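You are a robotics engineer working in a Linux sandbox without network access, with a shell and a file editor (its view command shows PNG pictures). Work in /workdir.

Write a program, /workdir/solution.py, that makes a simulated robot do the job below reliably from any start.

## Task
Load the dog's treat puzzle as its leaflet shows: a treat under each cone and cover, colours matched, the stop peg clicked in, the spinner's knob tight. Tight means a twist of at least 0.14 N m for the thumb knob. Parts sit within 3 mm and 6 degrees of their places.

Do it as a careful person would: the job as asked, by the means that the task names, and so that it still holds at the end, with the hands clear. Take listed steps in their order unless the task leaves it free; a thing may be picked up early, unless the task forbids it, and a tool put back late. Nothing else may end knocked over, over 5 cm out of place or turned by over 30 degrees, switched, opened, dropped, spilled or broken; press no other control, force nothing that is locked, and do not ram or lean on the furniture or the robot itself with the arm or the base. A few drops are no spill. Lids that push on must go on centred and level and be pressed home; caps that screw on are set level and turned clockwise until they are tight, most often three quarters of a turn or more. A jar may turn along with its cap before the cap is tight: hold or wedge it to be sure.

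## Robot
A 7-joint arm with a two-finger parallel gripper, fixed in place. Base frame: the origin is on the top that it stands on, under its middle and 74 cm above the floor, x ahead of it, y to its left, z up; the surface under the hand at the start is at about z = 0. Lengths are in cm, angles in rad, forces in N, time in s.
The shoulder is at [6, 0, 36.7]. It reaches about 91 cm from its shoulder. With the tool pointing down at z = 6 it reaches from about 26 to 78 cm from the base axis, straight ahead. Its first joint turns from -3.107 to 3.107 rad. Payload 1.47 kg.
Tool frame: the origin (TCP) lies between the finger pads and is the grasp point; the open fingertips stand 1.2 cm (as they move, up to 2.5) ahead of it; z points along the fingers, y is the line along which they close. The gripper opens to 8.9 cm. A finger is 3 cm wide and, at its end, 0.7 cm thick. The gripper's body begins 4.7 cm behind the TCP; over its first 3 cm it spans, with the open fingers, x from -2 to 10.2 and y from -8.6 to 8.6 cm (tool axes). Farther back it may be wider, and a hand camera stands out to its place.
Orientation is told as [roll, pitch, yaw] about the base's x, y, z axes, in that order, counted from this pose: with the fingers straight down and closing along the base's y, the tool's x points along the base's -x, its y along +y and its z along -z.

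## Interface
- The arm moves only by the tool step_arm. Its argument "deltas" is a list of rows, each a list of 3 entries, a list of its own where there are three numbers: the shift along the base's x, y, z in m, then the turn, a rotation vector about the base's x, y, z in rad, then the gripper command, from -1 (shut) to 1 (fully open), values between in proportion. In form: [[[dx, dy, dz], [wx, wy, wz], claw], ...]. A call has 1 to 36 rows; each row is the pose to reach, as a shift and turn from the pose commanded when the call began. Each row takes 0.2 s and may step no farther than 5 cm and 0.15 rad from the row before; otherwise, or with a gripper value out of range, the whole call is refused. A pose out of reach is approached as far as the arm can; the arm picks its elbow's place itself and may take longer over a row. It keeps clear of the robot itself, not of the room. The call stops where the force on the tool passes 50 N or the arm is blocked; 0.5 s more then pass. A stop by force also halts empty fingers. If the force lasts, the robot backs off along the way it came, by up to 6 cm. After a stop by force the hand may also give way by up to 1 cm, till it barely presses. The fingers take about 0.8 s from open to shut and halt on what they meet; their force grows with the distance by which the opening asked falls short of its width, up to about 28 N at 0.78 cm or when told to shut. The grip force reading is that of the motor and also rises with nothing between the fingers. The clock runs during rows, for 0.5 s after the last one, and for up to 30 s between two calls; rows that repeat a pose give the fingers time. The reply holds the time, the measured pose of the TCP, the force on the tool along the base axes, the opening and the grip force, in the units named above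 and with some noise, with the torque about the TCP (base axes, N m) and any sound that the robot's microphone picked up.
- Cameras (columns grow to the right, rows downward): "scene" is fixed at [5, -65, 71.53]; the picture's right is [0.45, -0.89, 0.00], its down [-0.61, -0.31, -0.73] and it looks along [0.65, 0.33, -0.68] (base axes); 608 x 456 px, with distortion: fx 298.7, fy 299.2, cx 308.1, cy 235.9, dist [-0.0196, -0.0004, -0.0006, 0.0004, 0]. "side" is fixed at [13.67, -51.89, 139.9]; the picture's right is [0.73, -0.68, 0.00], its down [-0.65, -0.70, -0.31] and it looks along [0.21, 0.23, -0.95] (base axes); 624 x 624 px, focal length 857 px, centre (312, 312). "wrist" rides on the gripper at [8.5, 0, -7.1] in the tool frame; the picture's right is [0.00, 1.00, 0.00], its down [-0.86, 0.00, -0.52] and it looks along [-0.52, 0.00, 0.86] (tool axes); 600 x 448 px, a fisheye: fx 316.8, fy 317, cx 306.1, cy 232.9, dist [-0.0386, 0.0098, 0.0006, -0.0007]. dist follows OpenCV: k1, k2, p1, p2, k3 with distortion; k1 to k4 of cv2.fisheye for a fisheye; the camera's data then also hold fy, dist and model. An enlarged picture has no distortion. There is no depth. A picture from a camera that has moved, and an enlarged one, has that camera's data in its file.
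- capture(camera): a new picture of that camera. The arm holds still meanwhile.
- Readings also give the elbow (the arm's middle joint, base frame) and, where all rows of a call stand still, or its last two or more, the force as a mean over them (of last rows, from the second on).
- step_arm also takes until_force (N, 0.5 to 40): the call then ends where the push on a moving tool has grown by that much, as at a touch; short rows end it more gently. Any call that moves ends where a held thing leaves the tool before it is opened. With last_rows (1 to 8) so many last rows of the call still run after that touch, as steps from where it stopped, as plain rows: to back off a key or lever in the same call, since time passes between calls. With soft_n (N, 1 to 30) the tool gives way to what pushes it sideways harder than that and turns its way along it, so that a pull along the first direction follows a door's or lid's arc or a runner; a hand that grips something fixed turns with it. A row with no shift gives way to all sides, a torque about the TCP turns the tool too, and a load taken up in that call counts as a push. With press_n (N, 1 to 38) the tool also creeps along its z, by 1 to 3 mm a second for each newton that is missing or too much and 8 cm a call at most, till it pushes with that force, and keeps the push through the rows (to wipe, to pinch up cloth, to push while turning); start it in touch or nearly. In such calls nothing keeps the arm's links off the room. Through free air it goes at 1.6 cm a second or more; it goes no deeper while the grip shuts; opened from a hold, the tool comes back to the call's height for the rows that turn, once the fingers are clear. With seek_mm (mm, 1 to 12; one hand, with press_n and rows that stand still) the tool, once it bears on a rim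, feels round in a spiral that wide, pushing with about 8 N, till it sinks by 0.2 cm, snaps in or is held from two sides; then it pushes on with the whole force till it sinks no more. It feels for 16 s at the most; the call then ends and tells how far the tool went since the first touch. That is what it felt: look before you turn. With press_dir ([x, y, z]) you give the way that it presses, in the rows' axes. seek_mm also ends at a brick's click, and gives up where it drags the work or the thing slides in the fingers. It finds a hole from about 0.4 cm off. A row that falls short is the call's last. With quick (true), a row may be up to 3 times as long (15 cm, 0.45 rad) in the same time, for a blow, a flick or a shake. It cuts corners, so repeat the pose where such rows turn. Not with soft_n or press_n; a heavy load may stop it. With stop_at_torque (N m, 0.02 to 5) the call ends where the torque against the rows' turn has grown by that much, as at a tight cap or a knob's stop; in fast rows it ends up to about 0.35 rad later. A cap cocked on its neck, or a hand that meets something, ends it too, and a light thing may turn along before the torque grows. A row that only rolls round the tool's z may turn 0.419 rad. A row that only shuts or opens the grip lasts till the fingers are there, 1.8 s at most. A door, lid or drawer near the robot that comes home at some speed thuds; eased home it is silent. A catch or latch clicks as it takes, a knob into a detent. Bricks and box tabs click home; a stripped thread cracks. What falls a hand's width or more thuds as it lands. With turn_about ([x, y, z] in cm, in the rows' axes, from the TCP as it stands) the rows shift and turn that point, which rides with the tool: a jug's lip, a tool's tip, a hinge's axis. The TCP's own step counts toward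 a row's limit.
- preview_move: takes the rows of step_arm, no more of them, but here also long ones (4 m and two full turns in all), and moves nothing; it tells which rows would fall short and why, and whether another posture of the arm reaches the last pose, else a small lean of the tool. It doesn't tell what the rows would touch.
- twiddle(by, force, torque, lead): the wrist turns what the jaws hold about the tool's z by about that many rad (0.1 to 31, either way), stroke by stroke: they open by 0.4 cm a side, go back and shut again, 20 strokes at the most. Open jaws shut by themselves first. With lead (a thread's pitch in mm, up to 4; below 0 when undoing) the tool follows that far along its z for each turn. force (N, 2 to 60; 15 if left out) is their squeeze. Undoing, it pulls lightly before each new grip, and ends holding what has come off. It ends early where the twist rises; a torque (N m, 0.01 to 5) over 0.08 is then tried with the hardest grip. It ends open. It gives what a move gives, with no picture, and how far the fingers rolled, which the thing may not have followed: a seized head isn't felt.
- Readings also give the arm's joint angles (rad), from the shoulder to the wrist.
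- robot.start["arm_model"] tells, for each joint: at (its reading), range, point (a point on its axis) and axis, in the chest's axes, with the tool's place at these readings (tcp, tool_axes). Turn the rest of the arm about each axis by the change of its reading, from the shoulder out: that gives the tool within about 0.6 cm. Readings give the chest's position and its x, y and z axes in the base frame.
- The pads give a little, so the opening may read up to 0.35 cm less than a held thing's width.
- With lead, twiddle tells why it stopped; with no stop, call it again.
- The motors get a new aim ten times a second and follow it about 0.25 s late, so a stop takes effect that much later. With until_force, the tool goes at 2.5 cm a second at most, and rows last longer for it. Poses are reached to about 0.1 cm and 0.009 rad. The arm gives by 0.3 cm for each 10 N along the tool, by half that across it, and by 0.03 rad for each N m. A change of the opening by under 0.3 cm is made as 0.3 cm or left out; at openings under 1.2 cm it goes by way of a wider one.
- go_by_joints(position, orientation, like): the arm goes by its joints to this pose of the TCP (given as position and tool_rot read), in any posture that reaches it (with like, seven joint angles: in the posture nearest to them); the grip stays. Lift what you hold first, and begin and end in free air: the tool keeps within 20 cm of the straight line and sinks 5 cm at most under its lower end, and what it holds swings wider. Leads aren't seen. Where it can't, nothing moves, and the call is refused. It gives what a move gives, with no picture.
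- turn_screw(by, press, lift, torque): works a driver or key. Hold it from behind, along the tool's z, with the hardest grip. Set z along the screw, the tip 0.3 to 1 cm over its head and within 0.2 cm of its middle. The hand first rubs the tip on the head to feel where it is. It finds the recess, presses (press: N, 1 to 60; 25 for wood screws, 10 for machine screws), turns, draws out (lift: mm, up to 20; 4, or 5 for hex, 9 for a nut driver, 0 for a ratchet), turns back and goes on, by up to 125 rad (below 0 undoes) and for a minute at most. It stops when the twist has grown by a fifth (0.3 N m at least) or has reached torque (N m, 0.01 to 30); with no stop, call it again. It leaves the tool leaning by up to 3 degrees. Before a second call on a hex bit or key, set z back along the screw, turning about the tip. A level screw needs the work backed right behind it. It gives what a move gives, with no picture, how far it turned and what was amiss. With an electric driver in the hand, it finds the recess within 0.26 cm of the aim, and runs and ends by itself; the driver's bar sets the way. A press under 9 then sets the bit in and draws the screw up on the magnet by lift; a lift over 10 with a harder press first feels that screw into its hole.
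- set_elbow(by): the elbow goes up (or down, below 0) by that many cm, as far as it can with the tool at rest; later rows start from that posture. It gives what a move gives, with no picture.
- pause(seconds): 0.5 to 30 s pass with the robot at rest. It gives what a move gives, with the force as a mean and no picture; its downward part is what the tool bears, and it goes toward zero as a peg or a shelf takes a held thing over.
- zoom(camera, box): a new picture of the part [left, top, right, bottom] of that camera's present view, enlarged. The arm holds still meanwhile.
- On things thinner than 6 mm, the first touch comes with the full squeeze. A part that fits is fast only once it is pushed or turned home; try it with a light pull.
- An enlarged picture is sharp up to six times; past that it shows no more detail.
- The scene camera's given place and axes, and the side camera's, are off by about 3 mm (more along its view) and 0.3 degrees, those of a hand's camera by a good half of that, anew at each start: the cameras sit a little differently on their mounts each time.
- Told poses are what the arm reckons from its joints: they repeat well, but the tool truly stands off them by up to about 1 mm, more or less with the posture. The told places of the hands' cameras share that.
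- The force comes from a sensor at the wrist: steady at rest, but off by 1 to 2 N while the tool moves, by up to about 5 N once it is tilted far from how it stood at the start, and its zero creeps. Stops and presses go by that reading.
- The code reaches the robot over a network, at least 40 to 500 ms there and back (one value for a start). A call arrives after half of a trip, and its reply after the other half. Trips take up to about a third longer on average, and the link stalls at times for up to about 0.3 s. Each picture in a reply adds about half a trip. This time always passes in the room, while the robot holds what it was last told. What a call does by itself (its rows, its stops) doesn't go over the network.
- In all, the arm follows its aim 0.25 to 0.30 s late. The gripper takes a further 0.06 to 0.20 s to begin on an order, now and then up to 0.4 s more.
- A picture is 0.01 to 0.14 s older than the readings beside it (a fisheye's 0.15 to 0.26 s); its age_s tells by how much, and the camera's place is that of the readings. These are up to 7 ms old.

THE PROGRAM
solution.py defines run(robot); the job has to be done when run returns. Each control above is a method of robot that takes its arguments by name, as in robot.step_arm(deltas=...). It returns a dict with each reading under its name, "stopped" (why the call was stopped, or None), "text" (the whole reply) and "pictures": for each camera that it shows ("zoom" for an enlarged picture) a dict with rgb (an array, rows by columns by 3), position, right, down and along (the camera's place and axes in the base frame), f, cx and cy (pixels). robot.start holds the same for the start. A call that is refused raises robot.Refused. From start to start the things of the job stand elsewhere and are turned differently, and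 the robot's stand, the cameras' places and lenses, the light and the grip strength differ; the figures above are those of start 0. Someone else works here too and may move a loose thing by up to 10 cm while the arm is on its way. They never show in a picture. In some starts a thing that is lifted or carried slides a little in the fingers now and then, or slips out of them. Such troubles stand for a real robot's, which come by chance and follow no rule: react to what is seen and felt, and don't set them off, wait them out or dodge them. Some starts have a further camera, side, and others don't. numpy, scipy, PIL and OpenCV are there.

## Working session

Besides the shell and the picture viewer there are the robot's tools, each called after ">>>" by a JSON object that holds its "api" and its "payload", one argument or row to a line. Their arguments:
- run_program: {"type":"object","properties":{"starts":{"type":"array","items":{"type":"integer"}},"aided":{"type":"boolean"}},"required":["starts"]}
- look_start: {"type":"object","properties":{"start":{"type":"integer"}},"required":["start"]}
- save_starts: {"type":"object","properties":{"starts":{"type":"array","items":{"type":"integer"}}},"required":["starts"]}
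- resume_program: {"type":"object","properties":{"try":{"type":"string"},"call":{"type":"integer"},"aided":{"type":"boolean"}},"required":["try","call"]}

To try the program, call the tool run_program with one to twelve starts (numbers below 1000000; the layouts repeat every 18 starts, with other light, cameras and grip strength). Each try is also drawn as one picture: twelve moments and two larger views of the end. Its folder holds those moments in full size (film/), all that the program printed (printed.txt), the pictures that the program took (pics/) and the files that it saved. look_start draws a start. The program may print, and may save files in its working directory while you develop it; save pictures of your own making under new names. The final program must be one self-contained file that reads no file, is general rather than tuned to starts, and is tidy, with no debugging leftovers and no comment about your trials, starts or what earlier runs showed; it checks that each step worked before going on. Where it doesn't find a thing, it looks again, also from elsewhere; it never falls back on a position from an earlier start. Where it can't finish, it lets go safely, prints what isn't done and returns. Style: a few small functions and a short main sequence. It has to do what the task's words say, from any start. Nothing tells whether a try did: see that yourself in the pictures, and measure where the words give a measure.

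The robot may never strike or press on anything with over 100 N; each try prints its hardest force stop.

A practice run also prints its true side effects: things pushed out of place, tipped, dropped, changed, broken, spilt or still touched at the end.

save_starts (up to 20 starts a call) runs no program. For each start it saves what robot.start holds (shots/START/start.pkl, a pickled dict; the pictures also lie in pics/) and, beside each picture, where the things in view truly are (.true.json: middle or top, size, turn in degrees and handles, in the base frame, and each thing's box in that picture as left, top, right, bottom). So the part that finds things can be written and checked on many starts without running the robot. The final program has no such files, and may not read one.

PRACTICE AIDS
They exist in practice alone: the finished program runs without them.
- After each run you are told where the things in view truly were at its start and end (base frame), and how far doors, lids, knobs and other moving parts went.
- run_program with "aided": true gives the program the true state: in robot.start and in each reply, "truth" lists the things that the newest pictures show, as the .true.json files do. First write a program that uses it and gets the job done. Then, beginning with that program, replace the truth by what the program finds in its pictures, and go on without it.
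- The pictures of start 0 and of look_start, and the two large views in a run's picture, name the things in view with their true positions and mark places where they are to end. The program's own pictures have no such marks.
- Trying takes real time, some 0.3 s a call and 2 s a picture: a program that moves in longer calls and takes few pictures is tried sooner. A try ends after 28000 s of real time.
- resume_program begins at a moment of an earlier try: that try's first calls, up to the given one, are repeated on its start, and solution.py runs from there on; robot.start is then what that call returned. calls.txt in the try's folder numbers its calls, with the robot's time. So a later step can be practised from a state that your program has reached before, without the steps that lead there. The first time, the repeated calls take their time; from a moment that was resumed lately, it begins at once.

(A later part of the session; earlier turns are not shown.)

>>> {"api": "run_program", "payload": {
  "starts": [0],
  "aided": true
}}

```text
start 0: the program ran to its end; ended at 468 s after 182 calls; force stops 1, the hardest at 50 N; side effects: none; picture: runs/018_start0/film.png
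truly, at the start (base frame, cm): puzzle board middle [48.7, -16.6, 2.8], turned -46.0 degrees; liver treat middle [30.3, -19.6, 0.8], turned -22.0 degrees; liver treat middle [28.5, -3.8, 0.8], turned -25.0 degrees; liver treat middle [22.3, 5.9, 0.8], turned 1.0 degrees; liver treat middle [36.8, 0.7, 0.8], turned 63.0 degrees; liver treat middle [32.2, 5.4, 0.8], turned 131.0 degrees; wooden cone middle [37.1, 11.0, 2.6], turned -55.0 degrees; wooden cone middle [32.3, 17.6, 2.6], turned -78.0 degrees; wooden cone middle [40.8, 4.8, 2.6], turned -50.0 degrees; sliding cover middle [54.6, -43.7, 1.7], turned -18.0 degrees; sliding cover middle [63.3, -33.7, 1.7], turned -31.0 degrees; bone spinner middle [83.3, -23.4, 0.8], turned -54.0 degrees; stop peg middle [72.2, -33.1, 1.6], turned -61.0 degrees; thumb knob middle [78.1, -31.0, 1.4], turned -77.0 degrees; puzzle leaflet middle [62.8, 9.8, 13.3], turned -53.0 degrees
truly, at the end (base frame, cm): puzzle board middle [48.6, -16.6, 2.8], turned -46.0 degrees; liver treat middle [30.3, -19.6, 0.8], turned -22.0 degrees; liver treat middle [28.5, -3.8, 0.8], turned -25.0 degrees; liver treat middle [22.3, 5.9, 0.8], turned 1.0 degrees; liver treat middle [36.8, 0.7, 0.8], turned 63.0 degrees; liver treat middle [32.2, 5.4, 0.8], turned 131.0 degrees; wooden cone middle [45.4, -3.6, 5.3], turned -76.0 degrees; wooden cone middle [51.8, -10.0, 5.3], turned -127.0 degrees; wooden cone middle [44.7, -10.8, 5.3], turned -72.0 degrees; sliding cover middle [36.2, -12.7, 4.4], turned -46.0 degrees; sliding cover middle [41.8, -18.4, 4.4], turned -45.0 degrees; bone spinner middle [57.8, -19.5, 3.5], turned -45.0 degrees; stop peg middle [47.8, -24.7, 3.1], turned -88.0 degrees; thumb knob middle [57.8, -19.6, 5.8],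 turned -54.0 degrees; puzzle leaflet middle [62.8, 9.8, 13.3], turned -53.0 degrees
ool got F [0.6, 0.1, 0.4] M [-0.01, 0.09, -0.02]
[158] lower: -0.08
[159]   > stops so far: 1, the hardest at 50 N F [0.5, 0.1, 0.1] M [0.01, 0.06, -0.02]
[160]   > stops so far: 1, the hardest at 50 N F [0.4, 0.5, -0.2] M [-0.05, 0.05, -0.03]
   RESULT thumb knob [11.54 -4.61  4.1 ] -29.0 0 [2.7, 5.5] board [48.7, -16.6, 2.8] -46.0
[162]   > stops so far: 1, the hardest at 50 N F [0.5, 0.3, 0.0] M [-0.02, 0.07, -0.02]
[163]   > stops so far: 1, the hardest at 50 N F [0.2, 0.2, -0.3] M [-0.01, 0.03, 0.01]
[164] measure: thumb knob True (n76 s0.94 e0.048) err [-0.04  0.02  0.1 ]
[165]   > stops so far: 1, the hardest at 50 N F [0.4, 0.0, -0.2] M [0.0, 0.06, 0.01]
[166]   > stops so far: 1, the hardest at 50 N F [0.3, 0.2, -0.3] M [-0.02, 0.05, 0.01]
[167] measure: thumb knob True (n83 s0.92 e0.052) err [-0.01  0.01  0.1 ]
[168]   > stops so far: 1, the hardest at 50 N F [0.3, 0.0, 0.1] M [-0.01, 0.06, 0.01]
[169]   > stops so far: 1, the hardest at 50 N F [0.1, 0.2, -0.2] M [-0.02, 0.03, 0.02]
[169] pick: thumb knob True gap 3.2 r55 psi -0.0 lean -0 t=303.5
[170]   > stops so far: 1, the hardest at 50 N F [0.1, 0.1, -0.3] M [0.0, 0.03, -0.01]
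[171] check_load: (n45 s0.92 e0.046) moved [0. 0. 0.] [0. 0. 0.] err [ 0.04 -0.    0.21]
[171] check_board: (n104 s0.88 e0.041) err [-0.1 -0.1] 0.4
[172]   > stops so far: 1, the hardest at 50 N F [0.1, 0.1, -0.5] M [-0.02, 0.0, 0.01]
[173]   > stops so far: 1, the hardest at 50 N | stopped in row 9: the force on the tool changed by as much as was asked; the commanded pose now lies on the row's line, as far along as the tool got F [0.4, 0.4, 0.2] M [-0.07, 0.06, 0.01]
[173] lower: 1.02
[174]   > stops so far: 1, the hardest at 50 N | fingers rolled: 19.024 | strokes: 7 F [0.2, -0.1, -0.2] M [0.01, 0.03, 0.0]
twiddled [ 0.1   0.01 -0.63] None
[176]   > stops so far: 1, the hardest at 50 N | fingers rolled: 15.708 | strokes: 6 F [0.4, 0.0, -0.4] M [0.01, 0.07, 0.01]
twiddled [ 0.01  0.01 -0.33] None
[178]   > stops so far: 1, the hardest at 50 N | fingers rolled: 2.321 | strokes: 3 | stopped: the twist at the wrist rose to the torque asked for F [0.2, 0.2, -0.2] M [-0.02, 0.03, 0.0]
twiddled [ 0.01  0.02 -0.22] the twist at the wrist rose to the torque asked for
[180]   > stops so far: 1, the hardest at 50 N F [0.2, 0.1, -0.1] M [-0.01, 0.03, 0.01]
[181]   > stops so far: 1, the hardest at 50 N F [0.1, 0.2, -0.2] M [-0.04, 0.02, 0.02]
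   RESULT thumb knob [8.55 4.53 5.8 ] -8.0 0 [4.4, 7.2] board [48.6, -16.6, 2.8] -46.0
```

```bash
cd /workdir && sed -i "s/'mean force',\"joints/'mean force','stops so far',\"joints/" src/dbg.py; grep -v '> stops so far: 1, the hardest at 50 N F' runs/018_start0/printed.txt | sed 's/stops so far: 1, the hardest at 50 N | //; s/the force on the tool changed by as much as was asked; the commanded pose now lies on the row.s line, as far along as the tool got/touch/' | sed -n '15,120p' | cut -c1-260
```

```text
    blue cone [32.08 17.52] err [-0.22 -0.08  0.  ]
    red cone [37.06 10.87] err [-0.04 -0.13  0.  ]
[17] measure: yellow cover True (n98 s0.69 e0.071) err [-0.2   0.04 -0.02] yaw 0.1
[20] measure: yellow cover True (n89 s0.82 e0.065) err [-0.25  0.01 -0.02] yaw 89.3
[22] pick: yellow cover True gap 2.21 r65 psi 0.4 lean 0 t=49.7
[24] check_load: (n88 s0.98 e0.025) moved [0. 0. 0.] [0. 0. 0.] err [-0.15  0.1  -0.04] yaw 0.3
[24] check_board: (n199 s0.95 e0.036) err [-0.1  -0.02] 0.2
[26]   > stopped in row 9: touch F [0.3, -0.2, 0.3] M [0.01, 0.03, 0.02]
[26] lower: -0.08
   RESULT yellow cover [ 7.46 -6.23  4.4 ] 0.0 0 [2.7, 6.1] board [48.7, -16.6, 2.8] -46.0
[32] measure: yellow cover True (n73 s0.51 e0.145) err [-0.21 -0.06  0.07] yaw 0.8
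[35] measure: yellow cover True (n57 s0.53 e0.155) err [-0.17 -0.04  0.07] yaw 0.7
slide True [-0.05  0.02  0.02] [0.3, -0.1, 0.1]
   RESULT yellow cover [-11.49  -6.28   4.4 ] 0.0 0 [2.7, 6.1] board [48.7, -16.6, 2.8] -46.0
[44] measure: green cover True (n97 s0.68 e0.078) err [-0.21 -0.06 -0.02] yaw -0.8
[47] measure: green cover True (n81 s0.73 e0.101) err [-0.15 -0.07 -0.02] yaw -0.6
[49] pick: green cover True gap 2.21 r66 psi 0.0 lean -0 t=98.9
[51] check_load: (n78 s0.87 e0.061) moved [0. 0. 0.] [0. 0. 0.] err [-0.11  0.04 -0.08] yaw 0.0
[51] check_board: (n197 s0.96 e0.039) err [-0.11 -0.05] 0.3
[53]   > stopped in row 10: touch F [0.1, -0.2, 0.2] M [0.03, 0.0, 0.0]
[53] lower: -0.08
   RESULT green cover [ 7.46 -6.09  4.4 ] 1.0 0 [2.7, 6.1] board [48.7, -16.6, 2.8] -46.0
[59] measure: green cover True (n71 s0.50 e0.129) err [-0.32 -0.07  0.07] yaw -0.1
[62] measure: green cover True (n54 s0.52 e0.152) err [-0.35 -0.12  0.07] yaw 0.2
slide True [ 0.07 -0.   -0.01] [0.3, 0.1, -0.1]
   RESULT green cover [-3.5  -6.21  4.4 ] 1.0 0 [2.7, 6.1] board [48.7, -16.6, 2.8] -46.0
[70] measure: stop peg True (n61 s0.77 e0.067) err [-0.17  0.01  0.  ]
[73] measure: stop peg True (n72 s0.91 e0.050) err [-0.11 -0.    0.  ]
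[75] pick: stop peg True gap 2.69 r74 psi 0.1 lean 15 t=142.7
[77] check_load: (n34 s0.97 e0.037) moved [0. 0. 0.] [0. 0. 0.] err [-0.08  0.04  0.  ]
[77] check_board: (n135 s1.00 e0.023) err [-0.16 -0.02] 0.4
[79]   > stopped in row 10: touch F [0.0, 0.4, 0.6] M [-0.03, 0.0, -0.01]
[79] lower: 0.85
press 8 [-0.02  0.02 -0.47] [-2.2, 2.4, 7.4]
press 15 [-0.01  0.02 -0.29] [-5.4, 3.8, 14.0]
[82]   > heard: snap F [-9.7, 5.8, 26.0] M [0.27, 0.32, 0.01]
press 25 [-0.1   0.06  0.25] [-9.7, 5.8, 26.0]
[83]   > stopped in row 5: the force on the tool passed its limit at 50 N (the readings are from after the stop); the commanded pose is now the measured one F [0.4, 0.4, 0.4] M [0.06, 0.05, -0.06]
press 38 [-0.11  0.07  0.25] [0.4, 0.4, 0.4]
   RESULT stop peg [ 5.27 -6.2   3.1 ] -42.0 0 [1.5, 4.7] board [48.7, -16.6, 2.8] -46.0
[89] measure: purple cone True (n100 s0.82 e0.068) err [-0.13 -0.15 -0.  ]
[92] measure: purple cone True (n133 s0.93 e0.051) err [-0.09 -0.03 -0.  ]
[94] pick: purple cone True gap 2.72 r35 psi -0.0 lean -0 t=176.6
[96] check_load: (n65 s0.80 e0.080) moved [0. 0. 0.] [0. 0. 0.] err [-0.19 -0.04  0.  ]
[96] check_board: (n423 s0.98 e0.029) err [-0.14 -0.04] 0.2
[98]   > stopped in row 9: touch F [0.4, 0.1, -0.4] M [-0.02, 0.07, 0.0]
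[98] lower: 0.40
   RESULT purple cone [-6.95  1.15  5.3 ] -26.0 0 [2.7, 7.9] board [48.7, -16.6, 2.8] -46.0
[104] measure: blue cone True (n117 s0.98 e0.046) err [-0.09 -0.04  0.  ]
[107] measure: blue cone True (n134 s0.94 e0.054) err [-0.12  0.03  0.  ]
[109] pick: blue cone True gap 2.75 r31 psi -0.0 lean -0 t=200.1
[111] check_load: (n77 s0.95 e0.040) moved [0. 0. 0.] [0. 0. 0.] err [-0.1  -0.01 -0.07]
[111] check_board: (n204 s0.94 e0.047) err [-0.17  0.02] 0.3
[113]   > stopped in row 13: touch F [0.6, -0.8, -0.9] M [-0.08, -0.01, 0.0]
[113] lower: -0.07
   RESULT blue cone [-2.59  6.81  5.3 ] -81.0 0 [2.7, 7.9] board [48.7, -16.6, 2.8] -46.0
[119] measure: red cone True (n106 s0.88 e0.048) err [-0.16 -0.14  0.  ]
[122] measure: red cone True (n130 s0.92 e0.044) err [-0.09 -0.08  0.  ]
[124] pick: red cone True gap 2.75 r33 psi 0.0 lean -0 t=226.4
[126] check_load: (n74 s0.91 e0.051) moved [0. 0. 0.] [0. 0. 0.] err [-0.12 -0.05 -0.07]
[126] check_board: (n232 s0.93 e0.056) err [-0.22 -0.07] 0.1
[128]   > stopped in row 10: touch F [0.1, -0.5, -0.6] M [-0.02, 0.06, 0.01]
[128] lower: 0.37
   RESULT red cone [-11.57   6.73   5.3 ] -30.0 0 [2.7, 7.9] board [48.7, -16.6, 2.8] -46.0
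[134] measure: spinner True (n141 s0.99 e0.042) err [-0.1  -0.12  0.  ] yaw -0.5
[137] measure: spinner True (n108 s1.00 e0.039) err [-0.06 -0.08  0.  ] yaw -0.8
[139] pick: spinner True gap 3.04 r80 psi -0.3 lean 37 t=252.0
[141] check_load: (n86 s0.97 e0.031) moved [0. 0. 0.] [0. 0. 0.] err [-0.13 -0.04 -0.02] yaw 0.1
[141] check_board: (n48 s1.00 e0.005) err [-0.17 -0.01] 0.3
[143]   > stopped in row 26: touch F [0.6, 0.3, 0.1] M [-0.05, 0.01, -0.06]
[143] lower: -0.11
   RESULT spinner [8.48 4.6  3.5 ] 1.0 0 [2.7, 4.3] board [48.7, -16.6, 2.8] -46.0
[149] measure: thumb knob True (n65 s0.76 e0.076) err [-0.03 -0.13  0.  ]
[152] measure: thumb knob True (n74 s0.87 e0.071) err [-0.09 -0.08  0.  ]
[154] pick: thumb knob True gap 3.26 r78 psi 0.1 lean 22 t=280.0
[156] check_load: (n39 s0.87 e0.071) moved [0. 0. 0.] [0. 0. 0.] err [-0.03  0.    0.06]
[156] check_board: (n87 s0.96 e0.033) err [-0.16 -0.14] 0.4
[158]   > stopped in row 10: touch F [0.6, 0.1, 0.4] M [-0.01, 0.09, -0.02]
[158] lower: -0.08
   RESULT thumb knob [11.54 -4.61  4.1 ] -29.0 0 [2.7, 5.5] board [48.7, -16.6, 2.8] -46.0
[164] measure: thumb knob True (n76 s0.94 e0.048) err [-0.04  0.02  0.1 ]
[167] measure: thumb knob True (n83 s0.92 e0.052) err [-0.01  0.01  0.1 ]
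[169] pick: thumb knob True gap 3.2 r55 psi -0.0 lean -0 t=303.5
[171] check_load: (n45 s0.92 e0.046) moved [0. 0. 0.] [0. 0. 0.] err [ 0.04 -0.    0.21]
[171] check_board: (n104 s0.88 e0.041) err [-0.1 -0.1] 0.4
[173]   > stopped in row 9: touch F [0.4, 0.4, 0.2] M [-0.07, 0.06, 0.01]
[173] lower: 1.02
[174]   > fingers rolled: 19.024 | strokes: 7 F [0.2, -0.1, -0.2] M [0.01, 0.03, 0.0]
twiddled [ 0.1   0.01 -0.63] None
[176]   > fingers rolled: 15.708 | strokes: 6 F [0.4, 0.0, -0.4] M [0.01, 0.07, 0.01]
twiddled [ 0.01  0.01 -0.33] None
[178]   > fingers rolled: 2.321 | strokes: 3 | stopped: the twist at the wrist rose to the torque asked for F [0.2, 0.2, -0.2] M [-0.02, 0.03, 0.0]
twiddled [ 0.01  0.02 -0.22] the twist at the wrist rose to the torque asked for
   RESULT thumb knob [8.55 4.53 5.8 ] -8.0 0 [4.4, 7.2] board [48.6, -16.6, 2.8] -46.0
```

```bash
cd /workdir && cat build.sh && wc -l src/* && cat src/1_shapes.py
```

```text
#!/bin/bash
cd /workdir; cat src/[1-9]_*.py > main.py; cp main.py solution.py
for f in "$@"; do cat src/$f.py >> solution.py; done
  203 src/1_shapes.py
  343 src/2_vision.py
  109 src/3_motion.py
  142 src/4_plan.py
  177 src/5_job.py
   64 src/dbg.py
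   39 src/x_job.py
   18 src/x_reach.py
   12 src/x_t.py
 1107 total
"""Load the dog's treat puzzle in the leaflet's order: treats, covers, stop peg, cones, spinner, knob.

Lengths are in cm and angles in rad. A pose is a 4 x 4 matrix; a part's origin is the middle of its foot.
Things are found by fitting their outlines to the edges in the hand camera's pictures.
"""
from dataclasses import dataclass, field

import cv2
import numpy as np
from scipy.ndimage import gaussian_filter1d, median_filter
from scipy.optimize import least_squares
from scipy.spatial.transform import Rotation


class Trouble(Exception):
    """A step did not work."""


# ---------------------------------------------------------------- poses

def frame(x=0.0, y=0.0, z=0.0, yaw=0.0, pitch=0.0, roll=0.0):
    pose = np.eye(4)
    pose[:3, :3] = Rotation.from_euler("xyz", [roll, pitch, yaw]).as_matrix()
    pose[:3, 3] = x, y, z
    return pose


def twist(delta):
    """The pose given by a shift and a rotation vector."""
    pose = np.eye(4)
    pose[:3, :3] = cv2.Rodrigues(np.array(delta[3:], float))[0]
    pose[:3, 3] = delta[:3]
    return pose


def apply(pose, points):
    return np.asarray(points) @ np.swapaxes(pose[..., :3, :3], -1, -2) + pose[..., None, :3, 3]


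def shifted(pose, shift):
    return twist([*shift, 0, 0, 0]) @ pose


def raised(pose, height):
    return shifted(pose, (0, 0, height))


def apart(a, b):
    """The level distance between two poses."""
    return np.linalg.norm(a[:2, 3] - b[:2, 3])


def yaw_of(pose):
    return np.arctan2(pose[1, 0], pose[0, 0])


def tilt_of(pose):
    return np.arccos(np.clip(pose[2, 2], -1, 1))


def wrap(angle, period=2 * np.pi):
    return (angle + period / 2) % period - period / 2


def unit(vectors):
    return vectors / np.linalg.norm(vectors, axis=-1, keepdims=True)


inv = np.linalg.inv


# ---------------------------------------------------------------- shapes

class Solid:
    """A convex body: a rectangle of half sizes `core` at `at`, padded by a radius at each (radius, height)."""

    def __init__(self, profile, at=(0, 0), core=(0, 0)):
        self.at, self.core = np.array(at, float), np.array(core, float)
        self.radius = max(radius for radius, _ in profile)
        self.low, self.high = profile[0][1], profile[-1][1]
        angles = (np.arange(32) + 0.5) * np.pi / 16
        rim = np.column_stack([np.cos(angles), np.sin(angles)])
        self.points = np.unique(np.vstack([
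            np.column_stack([self.at + np.sign(rim) * self.core + radius * rim, np.full(len(rim), height)])
            for radius, height in profile]), axis=0)

    def distance(self, points):
        outside = abs(points[..., :2] - self.at) - self.core
        level = np.linalg.norm(np.maximum(outside, 0), axis=-1) + np.minimum(outside.max(-1), 0) - self.radius
        upright = np.maximum(self.low - points[..., 2], points[..., 2] - self.high)
        return np.hypot(np.maximum(level, 0), np.maximum(upright, 0)) + np.minimum(np.maximum(level, upright), 0)


def block(half, low, high, at=(0, 0), corner=0.0):
    return Solid([(corner, low), (corner, high)], at, np.subtract(half, corner))


@dataclass(eq=False)
class Kind:
    name: str
    colour: str
    solids: list
    width: float  # between the pads
    grip_height: float  # of the fingertips over the part's foot
    twists: tuple = (0.0,)  # the hand's headings on the part that give a sound grip
    symmetry: int = 24  # the number of turns that leave the part the same
    squeeze: float = 1.0  # how far under its width the fingers are told to close
    points: np.ndarray = field(init=False)

    def __post_init__(self):
        self.points = np.vstack([solid.points for solid in self.solids])
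        self.height = self.points[:, 2].max()
        self.model = {self.colour: self.solids}
        self.turns = np.array([frame(yaw=2 * np.pi * k / self.symmetry) for k in range(self.symmetry)])


@dataclass(eq=False)
class Thing:
    kind: Kind
    pose: np.ndarray


def cover(colour):
    solids = [block((2.72, 2.52), 0, 0.6, corner=0.45), block((1.08, 1.08), 0.6, 3.35, corner=0.15)]
    return Kind(f"{colour} cover", colour, solids, 2.2, 1.9, (0.0, np.pi / 2), 2)


def cone(colour):
    solids = [Solid([(2.3, 0), (2.3, 1.05), (1.1, 2.2)]), Solid([(1.1, 2.2), (1.1, 3.6)]),
              Solid([(1.1, 3.6), (1.42, 4.0), (1.42, 4.55), (0.9, 5.2)])]
    return Kind(f"{colour} cone", colour, solids, 2.8, 3.2)


TREAT = Kind("treat", "brown", [Solid([(1.24, 0), (1.24, 1.4), (1.05, 1.6)])], 2.5, 0.65, squeeze=0.3)
COVERS = [cover("yellow"), cover("green")]
PEG = Kind("stop peg", "black", [Solid([(1.0, 0), (1.0, 1.2)]), Solid([(1.35, 1.2), (1.35, 2.9), (1.05, 3.2)])],
           2.7, 1.7)
CONES = [cone("purple"), cone("blue"), cone("red")]
BONE = Kind("spinner", "white",
            [block((4.6, 0.92), 0, 1.6), Solid([(1.52, 0), (1.52, 1.6)])]
            + [Solid([(1.15, 0), (1.15, 1.45), (1.0, 1.6)], (x, y)) for x in (-4.6, 4.6) for y in (-0.95, 0.95)],
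            3.0, 0.6, (0.0, 0.17, -0.17, 0.32, -0.32), 2)
KNOB = Kind("thumb knob", "orange", [Solid([(1.1, 0), (1.1, 1.2)]), Solid([(1.58, 1.2), (1.58, 2.6), (1.4, 2.8)])],
            3.2, 1.4)
KINDS = [TREAT, *COVERS, PEG, *CONES, BONE, KNOB]

# The board, in its own frame: x runs along the covers' channel towards its mouth, the rings lie at +y.
BOARD_TOP = 2.8
CHANNEL_Y = -6.2
RINGS = {"purple": (-7.0, 1.2), "blue": (-2.5, 6.8), "red": (-11.5, 6.8)}
SLOTS = {"yellow": (-11.5, CHANNEL_Y), "green": (-3.5, CHANNEL_Y)}
MOUTH = (7.3, CHANNEL_Y)
PEG_HOLE = (5.2, CHANNEL_Y)
POST, POST_TOP = (8.5, 4.5), 5.6
SLAB = block((16.05, 11.05), 0.1, BOARD_TOP - 0.05, corner=2.2)
RAILS = [block((9.4, 0.85), BOARD_TOP, 4.1, (-5.6, CHANNEL_Y + side)) for side in (-2.75, 2.75)]
RAILS.append(block((0.4, 3.6), BOARD_TOP, 4.1, (-14.7, CHANNEL_Y)))
RING_SOLIDS = {colour: [Solid([(2.75, BOARD_TOP), (2.75, 3.45), (2.65, 3.56)], at)] for colour, at in RINGS.items()}
PATCHES = {colour: [block((2.7, 0.6), 4.11, 4.11, (x, -9.05))] for colour, (x, _) in SLOTS.items()}
BOARD_MODEL = {"wood": [SLAB], **RING_SOLIDS, **PATCHES}
BOARD_SOLIDS = [SLAB, *RAILS, *sum(RING_SOLIDS.values(), []), Solid([(0.7, BOARD_TOP), (0.7, POST_TOP)], POST)]

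# The leaflet leans back on its easel, from its foot at -y to its head.
LEAFLET_HALF, LEAFLET_FOOT, LEAFLET_HEAD = 21.0, np.array([-9.65, 0.0]), np.array([5.3, 26.5])
LEAFLET_FACE = np.array([[x, *edge] for x in (-LEAFLET_HALF, LEAFLET_HALF) for edge in (LEAFLET_FOOT, LEAFLET_HEAD)])
EASEL = np.vstack([LEAFLET_FACE, [[-LEAFLET_HALF, 9.65, 0], [LEAFLET_HALF, 9.65, 0]]])
EASEL_SOLIDS = [block((LEAFLET_HALF + 0.2, 9.8 - 0.575 * k), 0, 2.05 * (k + 1), (0, 0.575 * k)) for k in range(13)]
EASEL_SOLIDS.append(block((30, 10), 0, 100, (0, 21)))  # the wall behind it
BACKYARD = [block((45, 20), 0, 27, (0, 31)), block((60, 10), 0, 100, (0, 42))]  # where both may be, in the board's frame

# The robot.
SHOULDER = np.array([6.0, 0.0, 36.7])
STAND = [block((13.8, 17.2), 7.0, 10.0, (0.2, 4.0)), Solid([(12.0, 0), (12.0, 7.0)]),
         Solid([(6.5, 10), (6.5, 42)], SHOULDER[:2])]
FULL_GAP = 8.9


def tip_reach(gap):
    """How far the fingertips stand ahead of the TCP."""
    return np.interp(gap, [0, 1.8, 2.7, 3.6, 4.5, 6.7, 8.9], [2.4, 2.5, 2.49, 2.44, 2.33, 1.91, 1.22])


def finger_boxes(gap):
    """The fingers and their links as boxes (x, y and z range) in the tool frame."""
    tip, inner = tip_reach(gap), gap / 2
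    boxes = [((-1.5, 1.5), (inner, inner + 0.7), (tip - 1.6, tip)),
             ((-1.5, 1.5), (inner, inner + 1.1), (tip - 3.6, tip - 1.6)),
             ((-1.5, 1.5), (inner + 0.3, inner + 2.4), (tip - 5.6, tip - 3.2)),
             ((-1.3, 1.3), (inner + 0.6, 5.8 + gap / 3), (tip - 9.0, tip - 5.0))]
    return boxes + [(x, (-y[1], -y[0]), z) for x, y, z in boxes]


PALM_BOXES = [((-2.7, 2.7), (-5.3, 5.3), (-9.0, -4.7)), ((-3.7, 3.7), (-5.3, 5.3), (-19.0, -9.0)),
              ((-5.7, -3.0), (-2.5, 2.5), (-13.0, -8.3))]
CAMERA_BOX = ((6.8, 10.8), (-1.6, 1.6), (-10.5, -6.0))
CAMERA = twist([8.5, 0, -7.1, 0, 0, 0]) @ frame(pitch=-0.5435) @ frame(yaw=np.pi / 2)


def box_points(box, spacing):
    """Points on a box's faces."""
    axes = [np.linspace(low, high, int(np.ceil((high - low) / spacing)) + 1) for low, high in box]
    points = np.stack(np.meshgrid(*axes), -1).reshape(-1, 3)
    return points[((points == points.min(0)) | (points == points.max(0))).any(1)]
```

```bash
cd /workdir && cat src/2_vision.py
```

```text
# ---------------------------------------------------------------- pictures

HUES = {"red": (0, 2.5), "brown": (16, 1.6), "orange": (26, 1.6), "wood": (38, 1.0), "yellow": (54, 2.6),
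        "green": (131, 1.0), "blue": (220, 1.8), "purple": (266, 1.8)}  # hue in degrees, and how narrow it is
SHADES = {"red": ((-25, 11), (0.45, 1)), "brown": ((-15, 32), (0.15, 0.66)), "orange": ((12, 35), (0.58, 1)),
          "yellow": ((36, 72), (0.5, 1)), "green": ((95, 165), (0.3, 1)), "blue": ((195, 240), (0.4, 1)),
          "purple": ((245, 300), (0.3, 1)), "white": ((0, 360), (0, 0.3)), "black": ((0, 360), (0, 0.4))}


class View:
    """A picture with its camera. `hidden` marks the pixels that say nothing about what is sought."""

    def __init__(self, picture):
        self.picture = picture
        self.told = np.eye(4)
        self.told[:3] = np.column_stack([picture[key] for key in ("right", "down", "along", "position")])
        self.pose = self.told
        self.focal = np.array([picture["f"], picture.get("fy", picture["f"])])
        self.middle = np.array([picture["cx"], picture["cy"]]) - 0.5
        self.rgb = balanced(picture["rgb"])
        self.hidden = np.zeros(self.rgb.shape[:2], bool)
        self.scores = {}
        if picture.get("model") == "fisheye":
            rows, columns = np.indices(self.hidden.shape)
            self.hidden = np.hypot(columns - self.middle[0], rows - self.middle[1]) > picture["f"]

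    def stretch(self, angle):
        """The lens's image radius, in focal lengths, at this angle from its axis."""
        model, k = self.picture.get("model"), self.picture.get("dist")
        if model == "fisheye":
            return angle * np.polyval([*k[::-1], 1], angle ** 2)
        radius = np.tan(np.minimum(angle, 1.2))
        return radius * np.polyval([k[4], k[1], k[0], 1], radius ** 2) if model == "radial" else radius

    def project(self, points, pose=None):
        pose = self.pose if pose is None else pose
        local = (points - pose[:3, 3]) @ pose[:3, :3]
        off_axis = np.hypot(local[..., :1], local[..., 1:2]) + 1e-9
        return self.middle + self.focal * local[..., :2] * self.stretch(np.arctan2(off_axis, local[..., 2:])) / off_axis

    def onto(self, pixels, height):
        """The points of a level plane that these pixels show."""
        flat = (np.asarray(pixels, float) - self.middle) / self.focal
        radius = np.linalg.norm(flat, axis=-1, keepdims=True) + 1e-9
        angles = np.linspace(0, 1.2, 400)
        angle = np.interp(radius, self.stretch(angles), angles)
        rays = np.concatenate([flat / radius * np.sin(angle), np.cos(angle)], -1) @ self.pose[:3, :3].T
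        return self.pose[:3, 3] + rays * (height - self.pose[2, 3]) / np.minimum(rays[..., 2:], -1e-3)

    def scale(self, point):
        """Pixels to the cm at this point."""
        return self.focal[0] / np.linalg.norm(point - self.pose[:3, 3])

    def lookup(self, image, pixels, outside):
        columns, rows = np.moveaxis(np.rint(pixels).astype(int), -1, 0)
        inside = (columns >= 0) & (columns < image.shape[1]) & (rows >= 0) & (rows < image.shape[0])
        return np.where(inside, image[rows * inside, columns * inside], outside)

    def sees(self, points):
        return ~self.lookup(self.hidden, self.project(points), True)

    def paint(self, bodies, margin=0.0):
        """The pixels covered by these convex bodies, each given as points."""
        mask = np.zeros(self.hidden.shape, np.uint8)
        for points in bodies:
            if len(points) < 10:
                steps = np.linspace(0, 1, 12)[:, None, None, None]
                points = (points[:, None] * steps + points * (1 - steps)).reshape(-1, 3)
            points = points[unit(points - self.pose[:3, 3]) @ self.pose[:3, 2] > 0.3]
            if len(points) > 2:
                hull = cv2.convexHull(np.rint(self.project(points)).astype(np.int32))
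                cv2.fillConvexPoly(mask, hull, 1)
                cv2.polylines(mask, [hull], True, 1, 1 + int(2 * margin * self.scale(points.mean(0))))
        return mask > 0

    def score(self, colour):
        if colour not in self.scores:
            self.scores[colour] = colour_score(self.rgb, colour).astype(np.float32)
        return self.scores[colour]


def balanced(rgb):
    """The picture, smoothed a little, with its greys made neutral and of a set brightness."""
    image = cv2.GaussianBlur(rgb.astype(np.float32), (0, 0), 0.7)
    pixels = image[::4, ::4].reshape(-1, 3)
    grey = pixels[(np.ptp(pixels, axis=1) < 0.28 * pixels.max(1)) & (pixels.max(1) > 30) & (pixels.max(1) < 235)]
    if len(grey) < 100:
        return image
    return image / np.median(grey / grey.mean(1, keepdims=True), axis=0).astype(np.float32)


def colour_score(rgb, colour):
    """High where the picture has this colour; about 0 on the grey table."""
    hue, saturation, value = cv2.split(cv2.cvtColor(rgb, cv2.COLOR_RGB2HSV))
    if colour == "white":
        return np.log(rgb.min(2) + 20) * 0.6 - saturation
    if colour == "black":
        red, blue = np.log(rgb[..., 0] + 12), np.log(rgb[..., 2] + 12)
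        return 1.5 * np.minimum(blue - red, 0.2) - red
    centre, narrow = HUES[colour]
    off = np.radians(hue - centre)
    score = np.maximum(saturation * value / (value + 12) * (np.cos(off) - narrow * abs(np.sin(off))), 0)
    return score


# ---------------------------------------------------------------- fitting outlines

def outline(view, bodies, pose, spacing):
    """Points on the outline of a union of convex bodies as the camera sees it, and the outline's directions there."""
    eye = apply(inv(pose), view.pose[:3, 3])[0]
    ahead = unit(np.vstack(bodies).mean(0) - eye)
    right = unit(np.cross(pose[:3, :3].T @ view.pose[:3, 1], ahead))
    axes = np.column_stack([right, np.cross(ahead, right), ahead])

    def flat(points):
        local = (points - eye) @ axes
        return (1000 * local[:, :2] / np.maximum(local[:, 2:], 0.5)).astype(np.float32)

    rims = [points[cv2.convexHull(flat(points), returnPoints=False).ravel()] for points in bodies]
    places, directions = [], []
    for rim in rims:
        sides = np.roll(rim, -1, 0) - rim
        ends = np.concatenate([[0], np.cumsum(np.linalg.norm(sides, axis=1))])
        along = np.arange(spacing / 2, ends[-1], spacing)
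        side = np.searchsorted(ends, along) - 1
        points = rim[side] + unit(sides[side]) * (along - ends[side])[:, None]
        free = np.ones(len(points), bool)
        for other in (flat(other) for other in rims if other is not rim):
            free &= [cv2.pointPolygonTest(other, pixel, True) < -1 for pixel in flat(points).tolist()]
        places.append(points[free])
        directions.append(unit(sides[side])[free])
    return np.vstack(places), np.vstack(directions)


def edges(view, colour, bodies, pose, reach):
    """Where the colour ends within `reach` of the outline: model points, their pixels, the normals, and how
    many of the outline's points were in view."""
    size = np.ptp(np.vstack(bodies), axis=0).max()
    points, directions = outline(view, bodies, pose, max(0.15, size / 45))
    world = apply(pose, points)
    pixels = view.project(world)
    normals = unit(view.project(apply(pose, points + 0.01 * directions)) - pixels + 1e-9)[:, ::-1] * [1, -1]
    width = np.clip(reach * view.scale(world.mean(0)), 2.5, 60)
    clear = ~view.lookup(view.hidden, pixels[:, None] + normals[:, None] * np.array([[-3], [0], [3]]), True).any(1)
    points, pixels, normals = points[clear], pixels[clear], normals[clear]
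    if not len(points):
        return points, pixels, normals, 0
    steps = np.arange(-width - 2, width + 2, 0.25)
    grid = (pixels[:, None] + normals[:, None] * steps[:, None]).astype(np.float32)
    profile = cv2.remap(view.score(colour), grid, None, cv2.INTER_LINEAR, borderMode=cv2.BORDER_REPLICATE)
    drop = -10 * gaussian_filter1d(profile, 4, axis=1, order=1, mode="nearest")
    drop[view.lookup(view.hidden, grid, True)] = 0
    best = (drop * np.exp(-0.5 * (steps / width) ** 2)).argmax(1)
    found = (drop[np.arange(len(best)), best] > 0.05) & (abs(steps[best]) < width)
    return points[found], (pixels + normals * steps[best, None])[found], normals[found], len(points)


class Match:
    """The edges that one view shows near a model's outlines."""

    def __init__(self, view, model, pose, reach):
        found = [edges(view, colour, [getattr(body, "points", body) for body in bodies], pose, reach)
                 for colour, bodies in model.items()]
        self.view = view
        self.points, self.pixels, self.normals = (np.vstack([part[k] for part in found]) for k in range(3))
        self.in_view = sum(part[3] for part in found)
        self.scale = view.scale(pose[:3, 3])

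    def errors(self, pose, camera=None):
        """Each edge's distance from the outline, in cm."""
        pixels = self.view.project(apply(pose, self.points), camera)
        return ((pixels - self.pixels) * self.normals).sum(1) / self.scale


@dataclass
class Fit:
    pose: np.ndarray
    hits: int  # the outline's points that lie on an edge
    share: float  # of those in view
    error: float


ON_TABLE = (3, 3, 0, 0, 0, 1)
ROUND_ON_TABLE = (3, 3, 0, 0, 0, 0)


def fit(views, model, pose, spread, reaches):
    """The pose near this one that puts the model's outlines on the views' edges. `spread` tells how far each of
    the three shifts and turns, in the model's frame, may be expected to go."""
    spread, delta = np.array(spread, float), np.zeros(6)
    for reach in reaches:
        matches = [Match(view, model, pose @ twist(delta * spread), reach) for view in views]
        noise = max(reach / 4, 0.4 / matches[0].scale)

        def errors(values):
            moved = pose @ twist(values * spread)
            misfit = np.concatenate([match.errors(moved) for match in matches]) / noise
            return np.concatenate([np.sign(misfit) * np.sqrt(np.log1p(misfit ** 2)), values])

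        delta = least_squares(errors, delta, method="lm", max_nfev=60).x
    pose = pose @ twist(delta * spread)
    misfit = abs(np.concatenate([match.errors(pose) for match in matches]))
    hits = misfit < max(0.12, 1.2 / matches[0].scale)
    in_view = max(sum(match.in_view for match in matches), 1)
    return Fit(pose, hits.sum(), hits.sum() / in_view, (np.minimum(misfit, 0.3).sum() + 0.3 * (in_view - len(hits))) / in_view)


def calibrate(views, board):
    """The hand camera's offset on its mount, from views of the board with different headings."""
    spread, values = np.array([0.2] * 3 + [0.004] * 3 + [1, 1, 0.1]), np.zeros(9)

    def unpack(values):
        scaled = values * spread
        return twist(scaled[:6]), board @ frame(scaled[6], scaled[7], 0, scaled[8])

    for reach in (0.6, 0.3, 0.15, 0.15):
        mount, pose = unpack(values)
        for view in views:
            view.pose = view.told @ mount
        matches = [Match(view, BOARD_MODEL, pose, reach) for view in views]

        def errors(values):
            mount, pose = unpack(values)
            misfit = np.concatenate([match.errors(pose, match.view.told @ mount) for match in matches]) / (reach / 3)
            return np.concatenate([np.sign(misfit) * np.sqrt(np.log1p(misfit ** 2)), 3 * values])

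        values = least_squares(errors, values, method="lm", max_nfev=100).x
    return unpack(values)


# ---------------------------------------------------------------- finding things

def best_poses(views, probes, places, yaws, count):
    """The level poses at which weighted probe points, (score of a view, points, weight), gather the most."""
    totals = np.zeros((len(yaws), len(places)))
    for view in views:
        for score, points, weight in probes:
            image = np.where(view.hidden, 0, score(view))
            for k, yaw in enumerate(yaws):
                pixels = view.project(apply(frame(yaw=yaw), points) + places[:, None])
                totals[k] += weight * view.lookup(image, pixels, 0).mean(1)
    order = np.unravel_index(np.argsort(-totals, axis=None)[:count], totals.shape)
    return [frame(*places[place], yaws[yaw]) for yaw, place in zip(*order)]


def level_grid(xs, ys, height=0.0):
    return np.array([[x, y, height] for x in xs for y in ys])


def find_board(view):
    """The board's pose from one picture, or None."""
    def blurred(colour):
        return lambda view: cv2.GaussianBlur(np.minimum(view.score(colour), 0.3), (0, 0), 2)

    places = level_grid(np.arange(-40, 85, 1.5), np.arange(-80, 80, 1.5))
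    places = places[view.lookup(view.score("wood"), view.project(places + [0, 0, BOARD_TOP]), 0) > 0.1]
    if not len(places):
        return None
    probes = [(blurred(colour), solids[0].points[::9], 1.0) for colour, solids in RING_SOLIDS.items()]
    probes += [(blurred(colour), level_grid((x - 1.5, x, x + 1.5), [-9.05], 4.1), 0.7) for colour, (x, _) in SLOTS.items()]
    probes += [(blurred("wood"), level_grid((2, 8, 14), (-9, 0, 9), BOARD_TOP), 1.0)]
    guesses = best_poses([view], probes, places, np.radians(np.arange(0, 360, 8)), 3)
    found = max((fit([view], BOARD_MODEL, guess, ON_TABLE, (2, 1.2, 0.6, 0.3)) for guess in guesses),
                key=lambda found: found.hits)
    return found.pose if found.hits > 90 and found.share > 0.4 else None


def find_leaflet(views, board):
    """The leaflet's pose: a white face that stands behind the board, with dark table along its foot."""
    def paper(view):
        white = view.score("white")
        table = np.percentile(white[~view.hidden], 25)
        return cv2.blur(np.clip((white - table) / 0.2 - 2, -1, 1), (3, 3))

    def face(xs, ups):
        return np.array([[x, *(LEAFLET_FOOT + up * (LEAFLET_HEAD - LEAFLET_FOOT))] for x in xs for up in ups])

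    across = np.linspace(-19.5, 19.5, 7)
    beside = np.vstack([level_grid(across, [-12.0]), level_grid((-24, 24), (-10, -7, -4))])
    probes = [(paper, face(across, (0.04, 0.3, 0.6, 0.95)), 1.0), (paper, face(across, [0.03]), 0.5), (paper, beside, -1.2)]
    places = apply(board, level_grid(np.arange(-36, 37, 2.0), np.arange(14, 52, 2.0)))
    guess = best_poses(views, probes, places, yaw_of(board) + np.radians(np.arange(-48, 49, 6)), 1)[0]
    return fit(views, {"white": [LEAFLET_FACE]}, guess, ON_TABLE, (2.5, 1.5, 0.8, 0.4))


def blobs(view, kind, covered):
    """The pixels of each patch that has the part's colour and isn't `covered`."""
    score = view.score(kind.colour)
    if kind.colour in HUES:
        mask = score > 0.17
    else:
        coarse = np.where(covered, np.median(score[~covered]), score)[4::8, 4::8].astype(np.float32)
        ground = median_filter(coarse, int(1.5 * view.scale(view.onto(view.middle, 0))) | 1)
        mask = score - cv2.resize(ground, score.shape[::-1]) > 0.3
    mask = cv2.morphologyEx((mask & ~covered).astype(np.uint8), cv2.MORPH_OPEN, np.ones((3, 3), np.uint8))
    contours, _ = cv2.findContours(mask, cv2.RETR_EXTERNAL, cv2.CHAIN_APPROX_NONE)
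    return [contour[:, 0] for contour in contours if len(contour) > 12]


def guesses(view, kind, contour, floor):
    """Upright poses of the part that might explain this patch."""
    points = view.onto(contour, floor + min(kind.height / 2, 1.0 if kind in COVERS else 9))
    (x, y), sides, angle = cv2.minAreaRect(points[:, :2].astype(np.float32))
    yaw = np.radians(angle) + (sides[1] > sides[0]) * np.pi / 2
    pose = frame(x, y, floor, yaw)
    if np.hypot(x - SHOULDER[0], y) > 100:
        return []
    expected = view.paint([apply(pose, solid.points) for solid in kind.solids]).sum()
    if not 0.35 * expected < cv2.contourArea(contour) < 2.5 * expected:
        return []
    return [pose @ frame(yaw=turn) for turn in ((0, np.pi / 2) if kind in COVERS else (0,))]


def fit_part(view, kind, pose, reaches=(0.9, 0.5, 0.25, 0.15)):
    return fit([view], kind.model, pose, ON_TABLE if kind.symmetry == 2 else ROUND_ON_TABLE, reaches)


def has_colour(view, kind, pose):
    """Whether the picture has the part's colour inside its outline."""
    inside = view.paint([apply(pose, solid.points) for solid in kind.solids]) & ~view.hidden
    if inside.sum() < 10:
        return False
    colour = np.median(view.rgb[inside], axis=0)
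    hue, saturation, _ = cv2.cvtColor(colour[None, None], cv2.COLOR_RGB2HSV)[0, 0]
    hues, saturations = SHADES[kind.colour]
    return (hue - hues[0]) % 360 <= hues[1] - hues[0] and saturations[0] <= saturation <= saturations[1]


def detect(view, kind, covered, floor=0.0):
    """The fits of all upright parts of this kind that the view shows, the best first."""
    found = []
    for contour in blobs(view, kind, covered):
        fits = [fit_part(view, kind, pose) for pose in guesses(view, kind, contour, floor)]
        best = min(fits, key=lambda found: found.error, default=None)
        if best and best.share > 0.45 and best.hits > 20 and has_colour(view, kind, best.pose):
            found.append(best)
    return sorted(found, key=lambda found: found.error)


def hand_bodies(tool, gap):
    return [apply(tool, box_points(box, 1.0)) for box in finger_boxes(gap) + PALM_BOXES[:1]]
```

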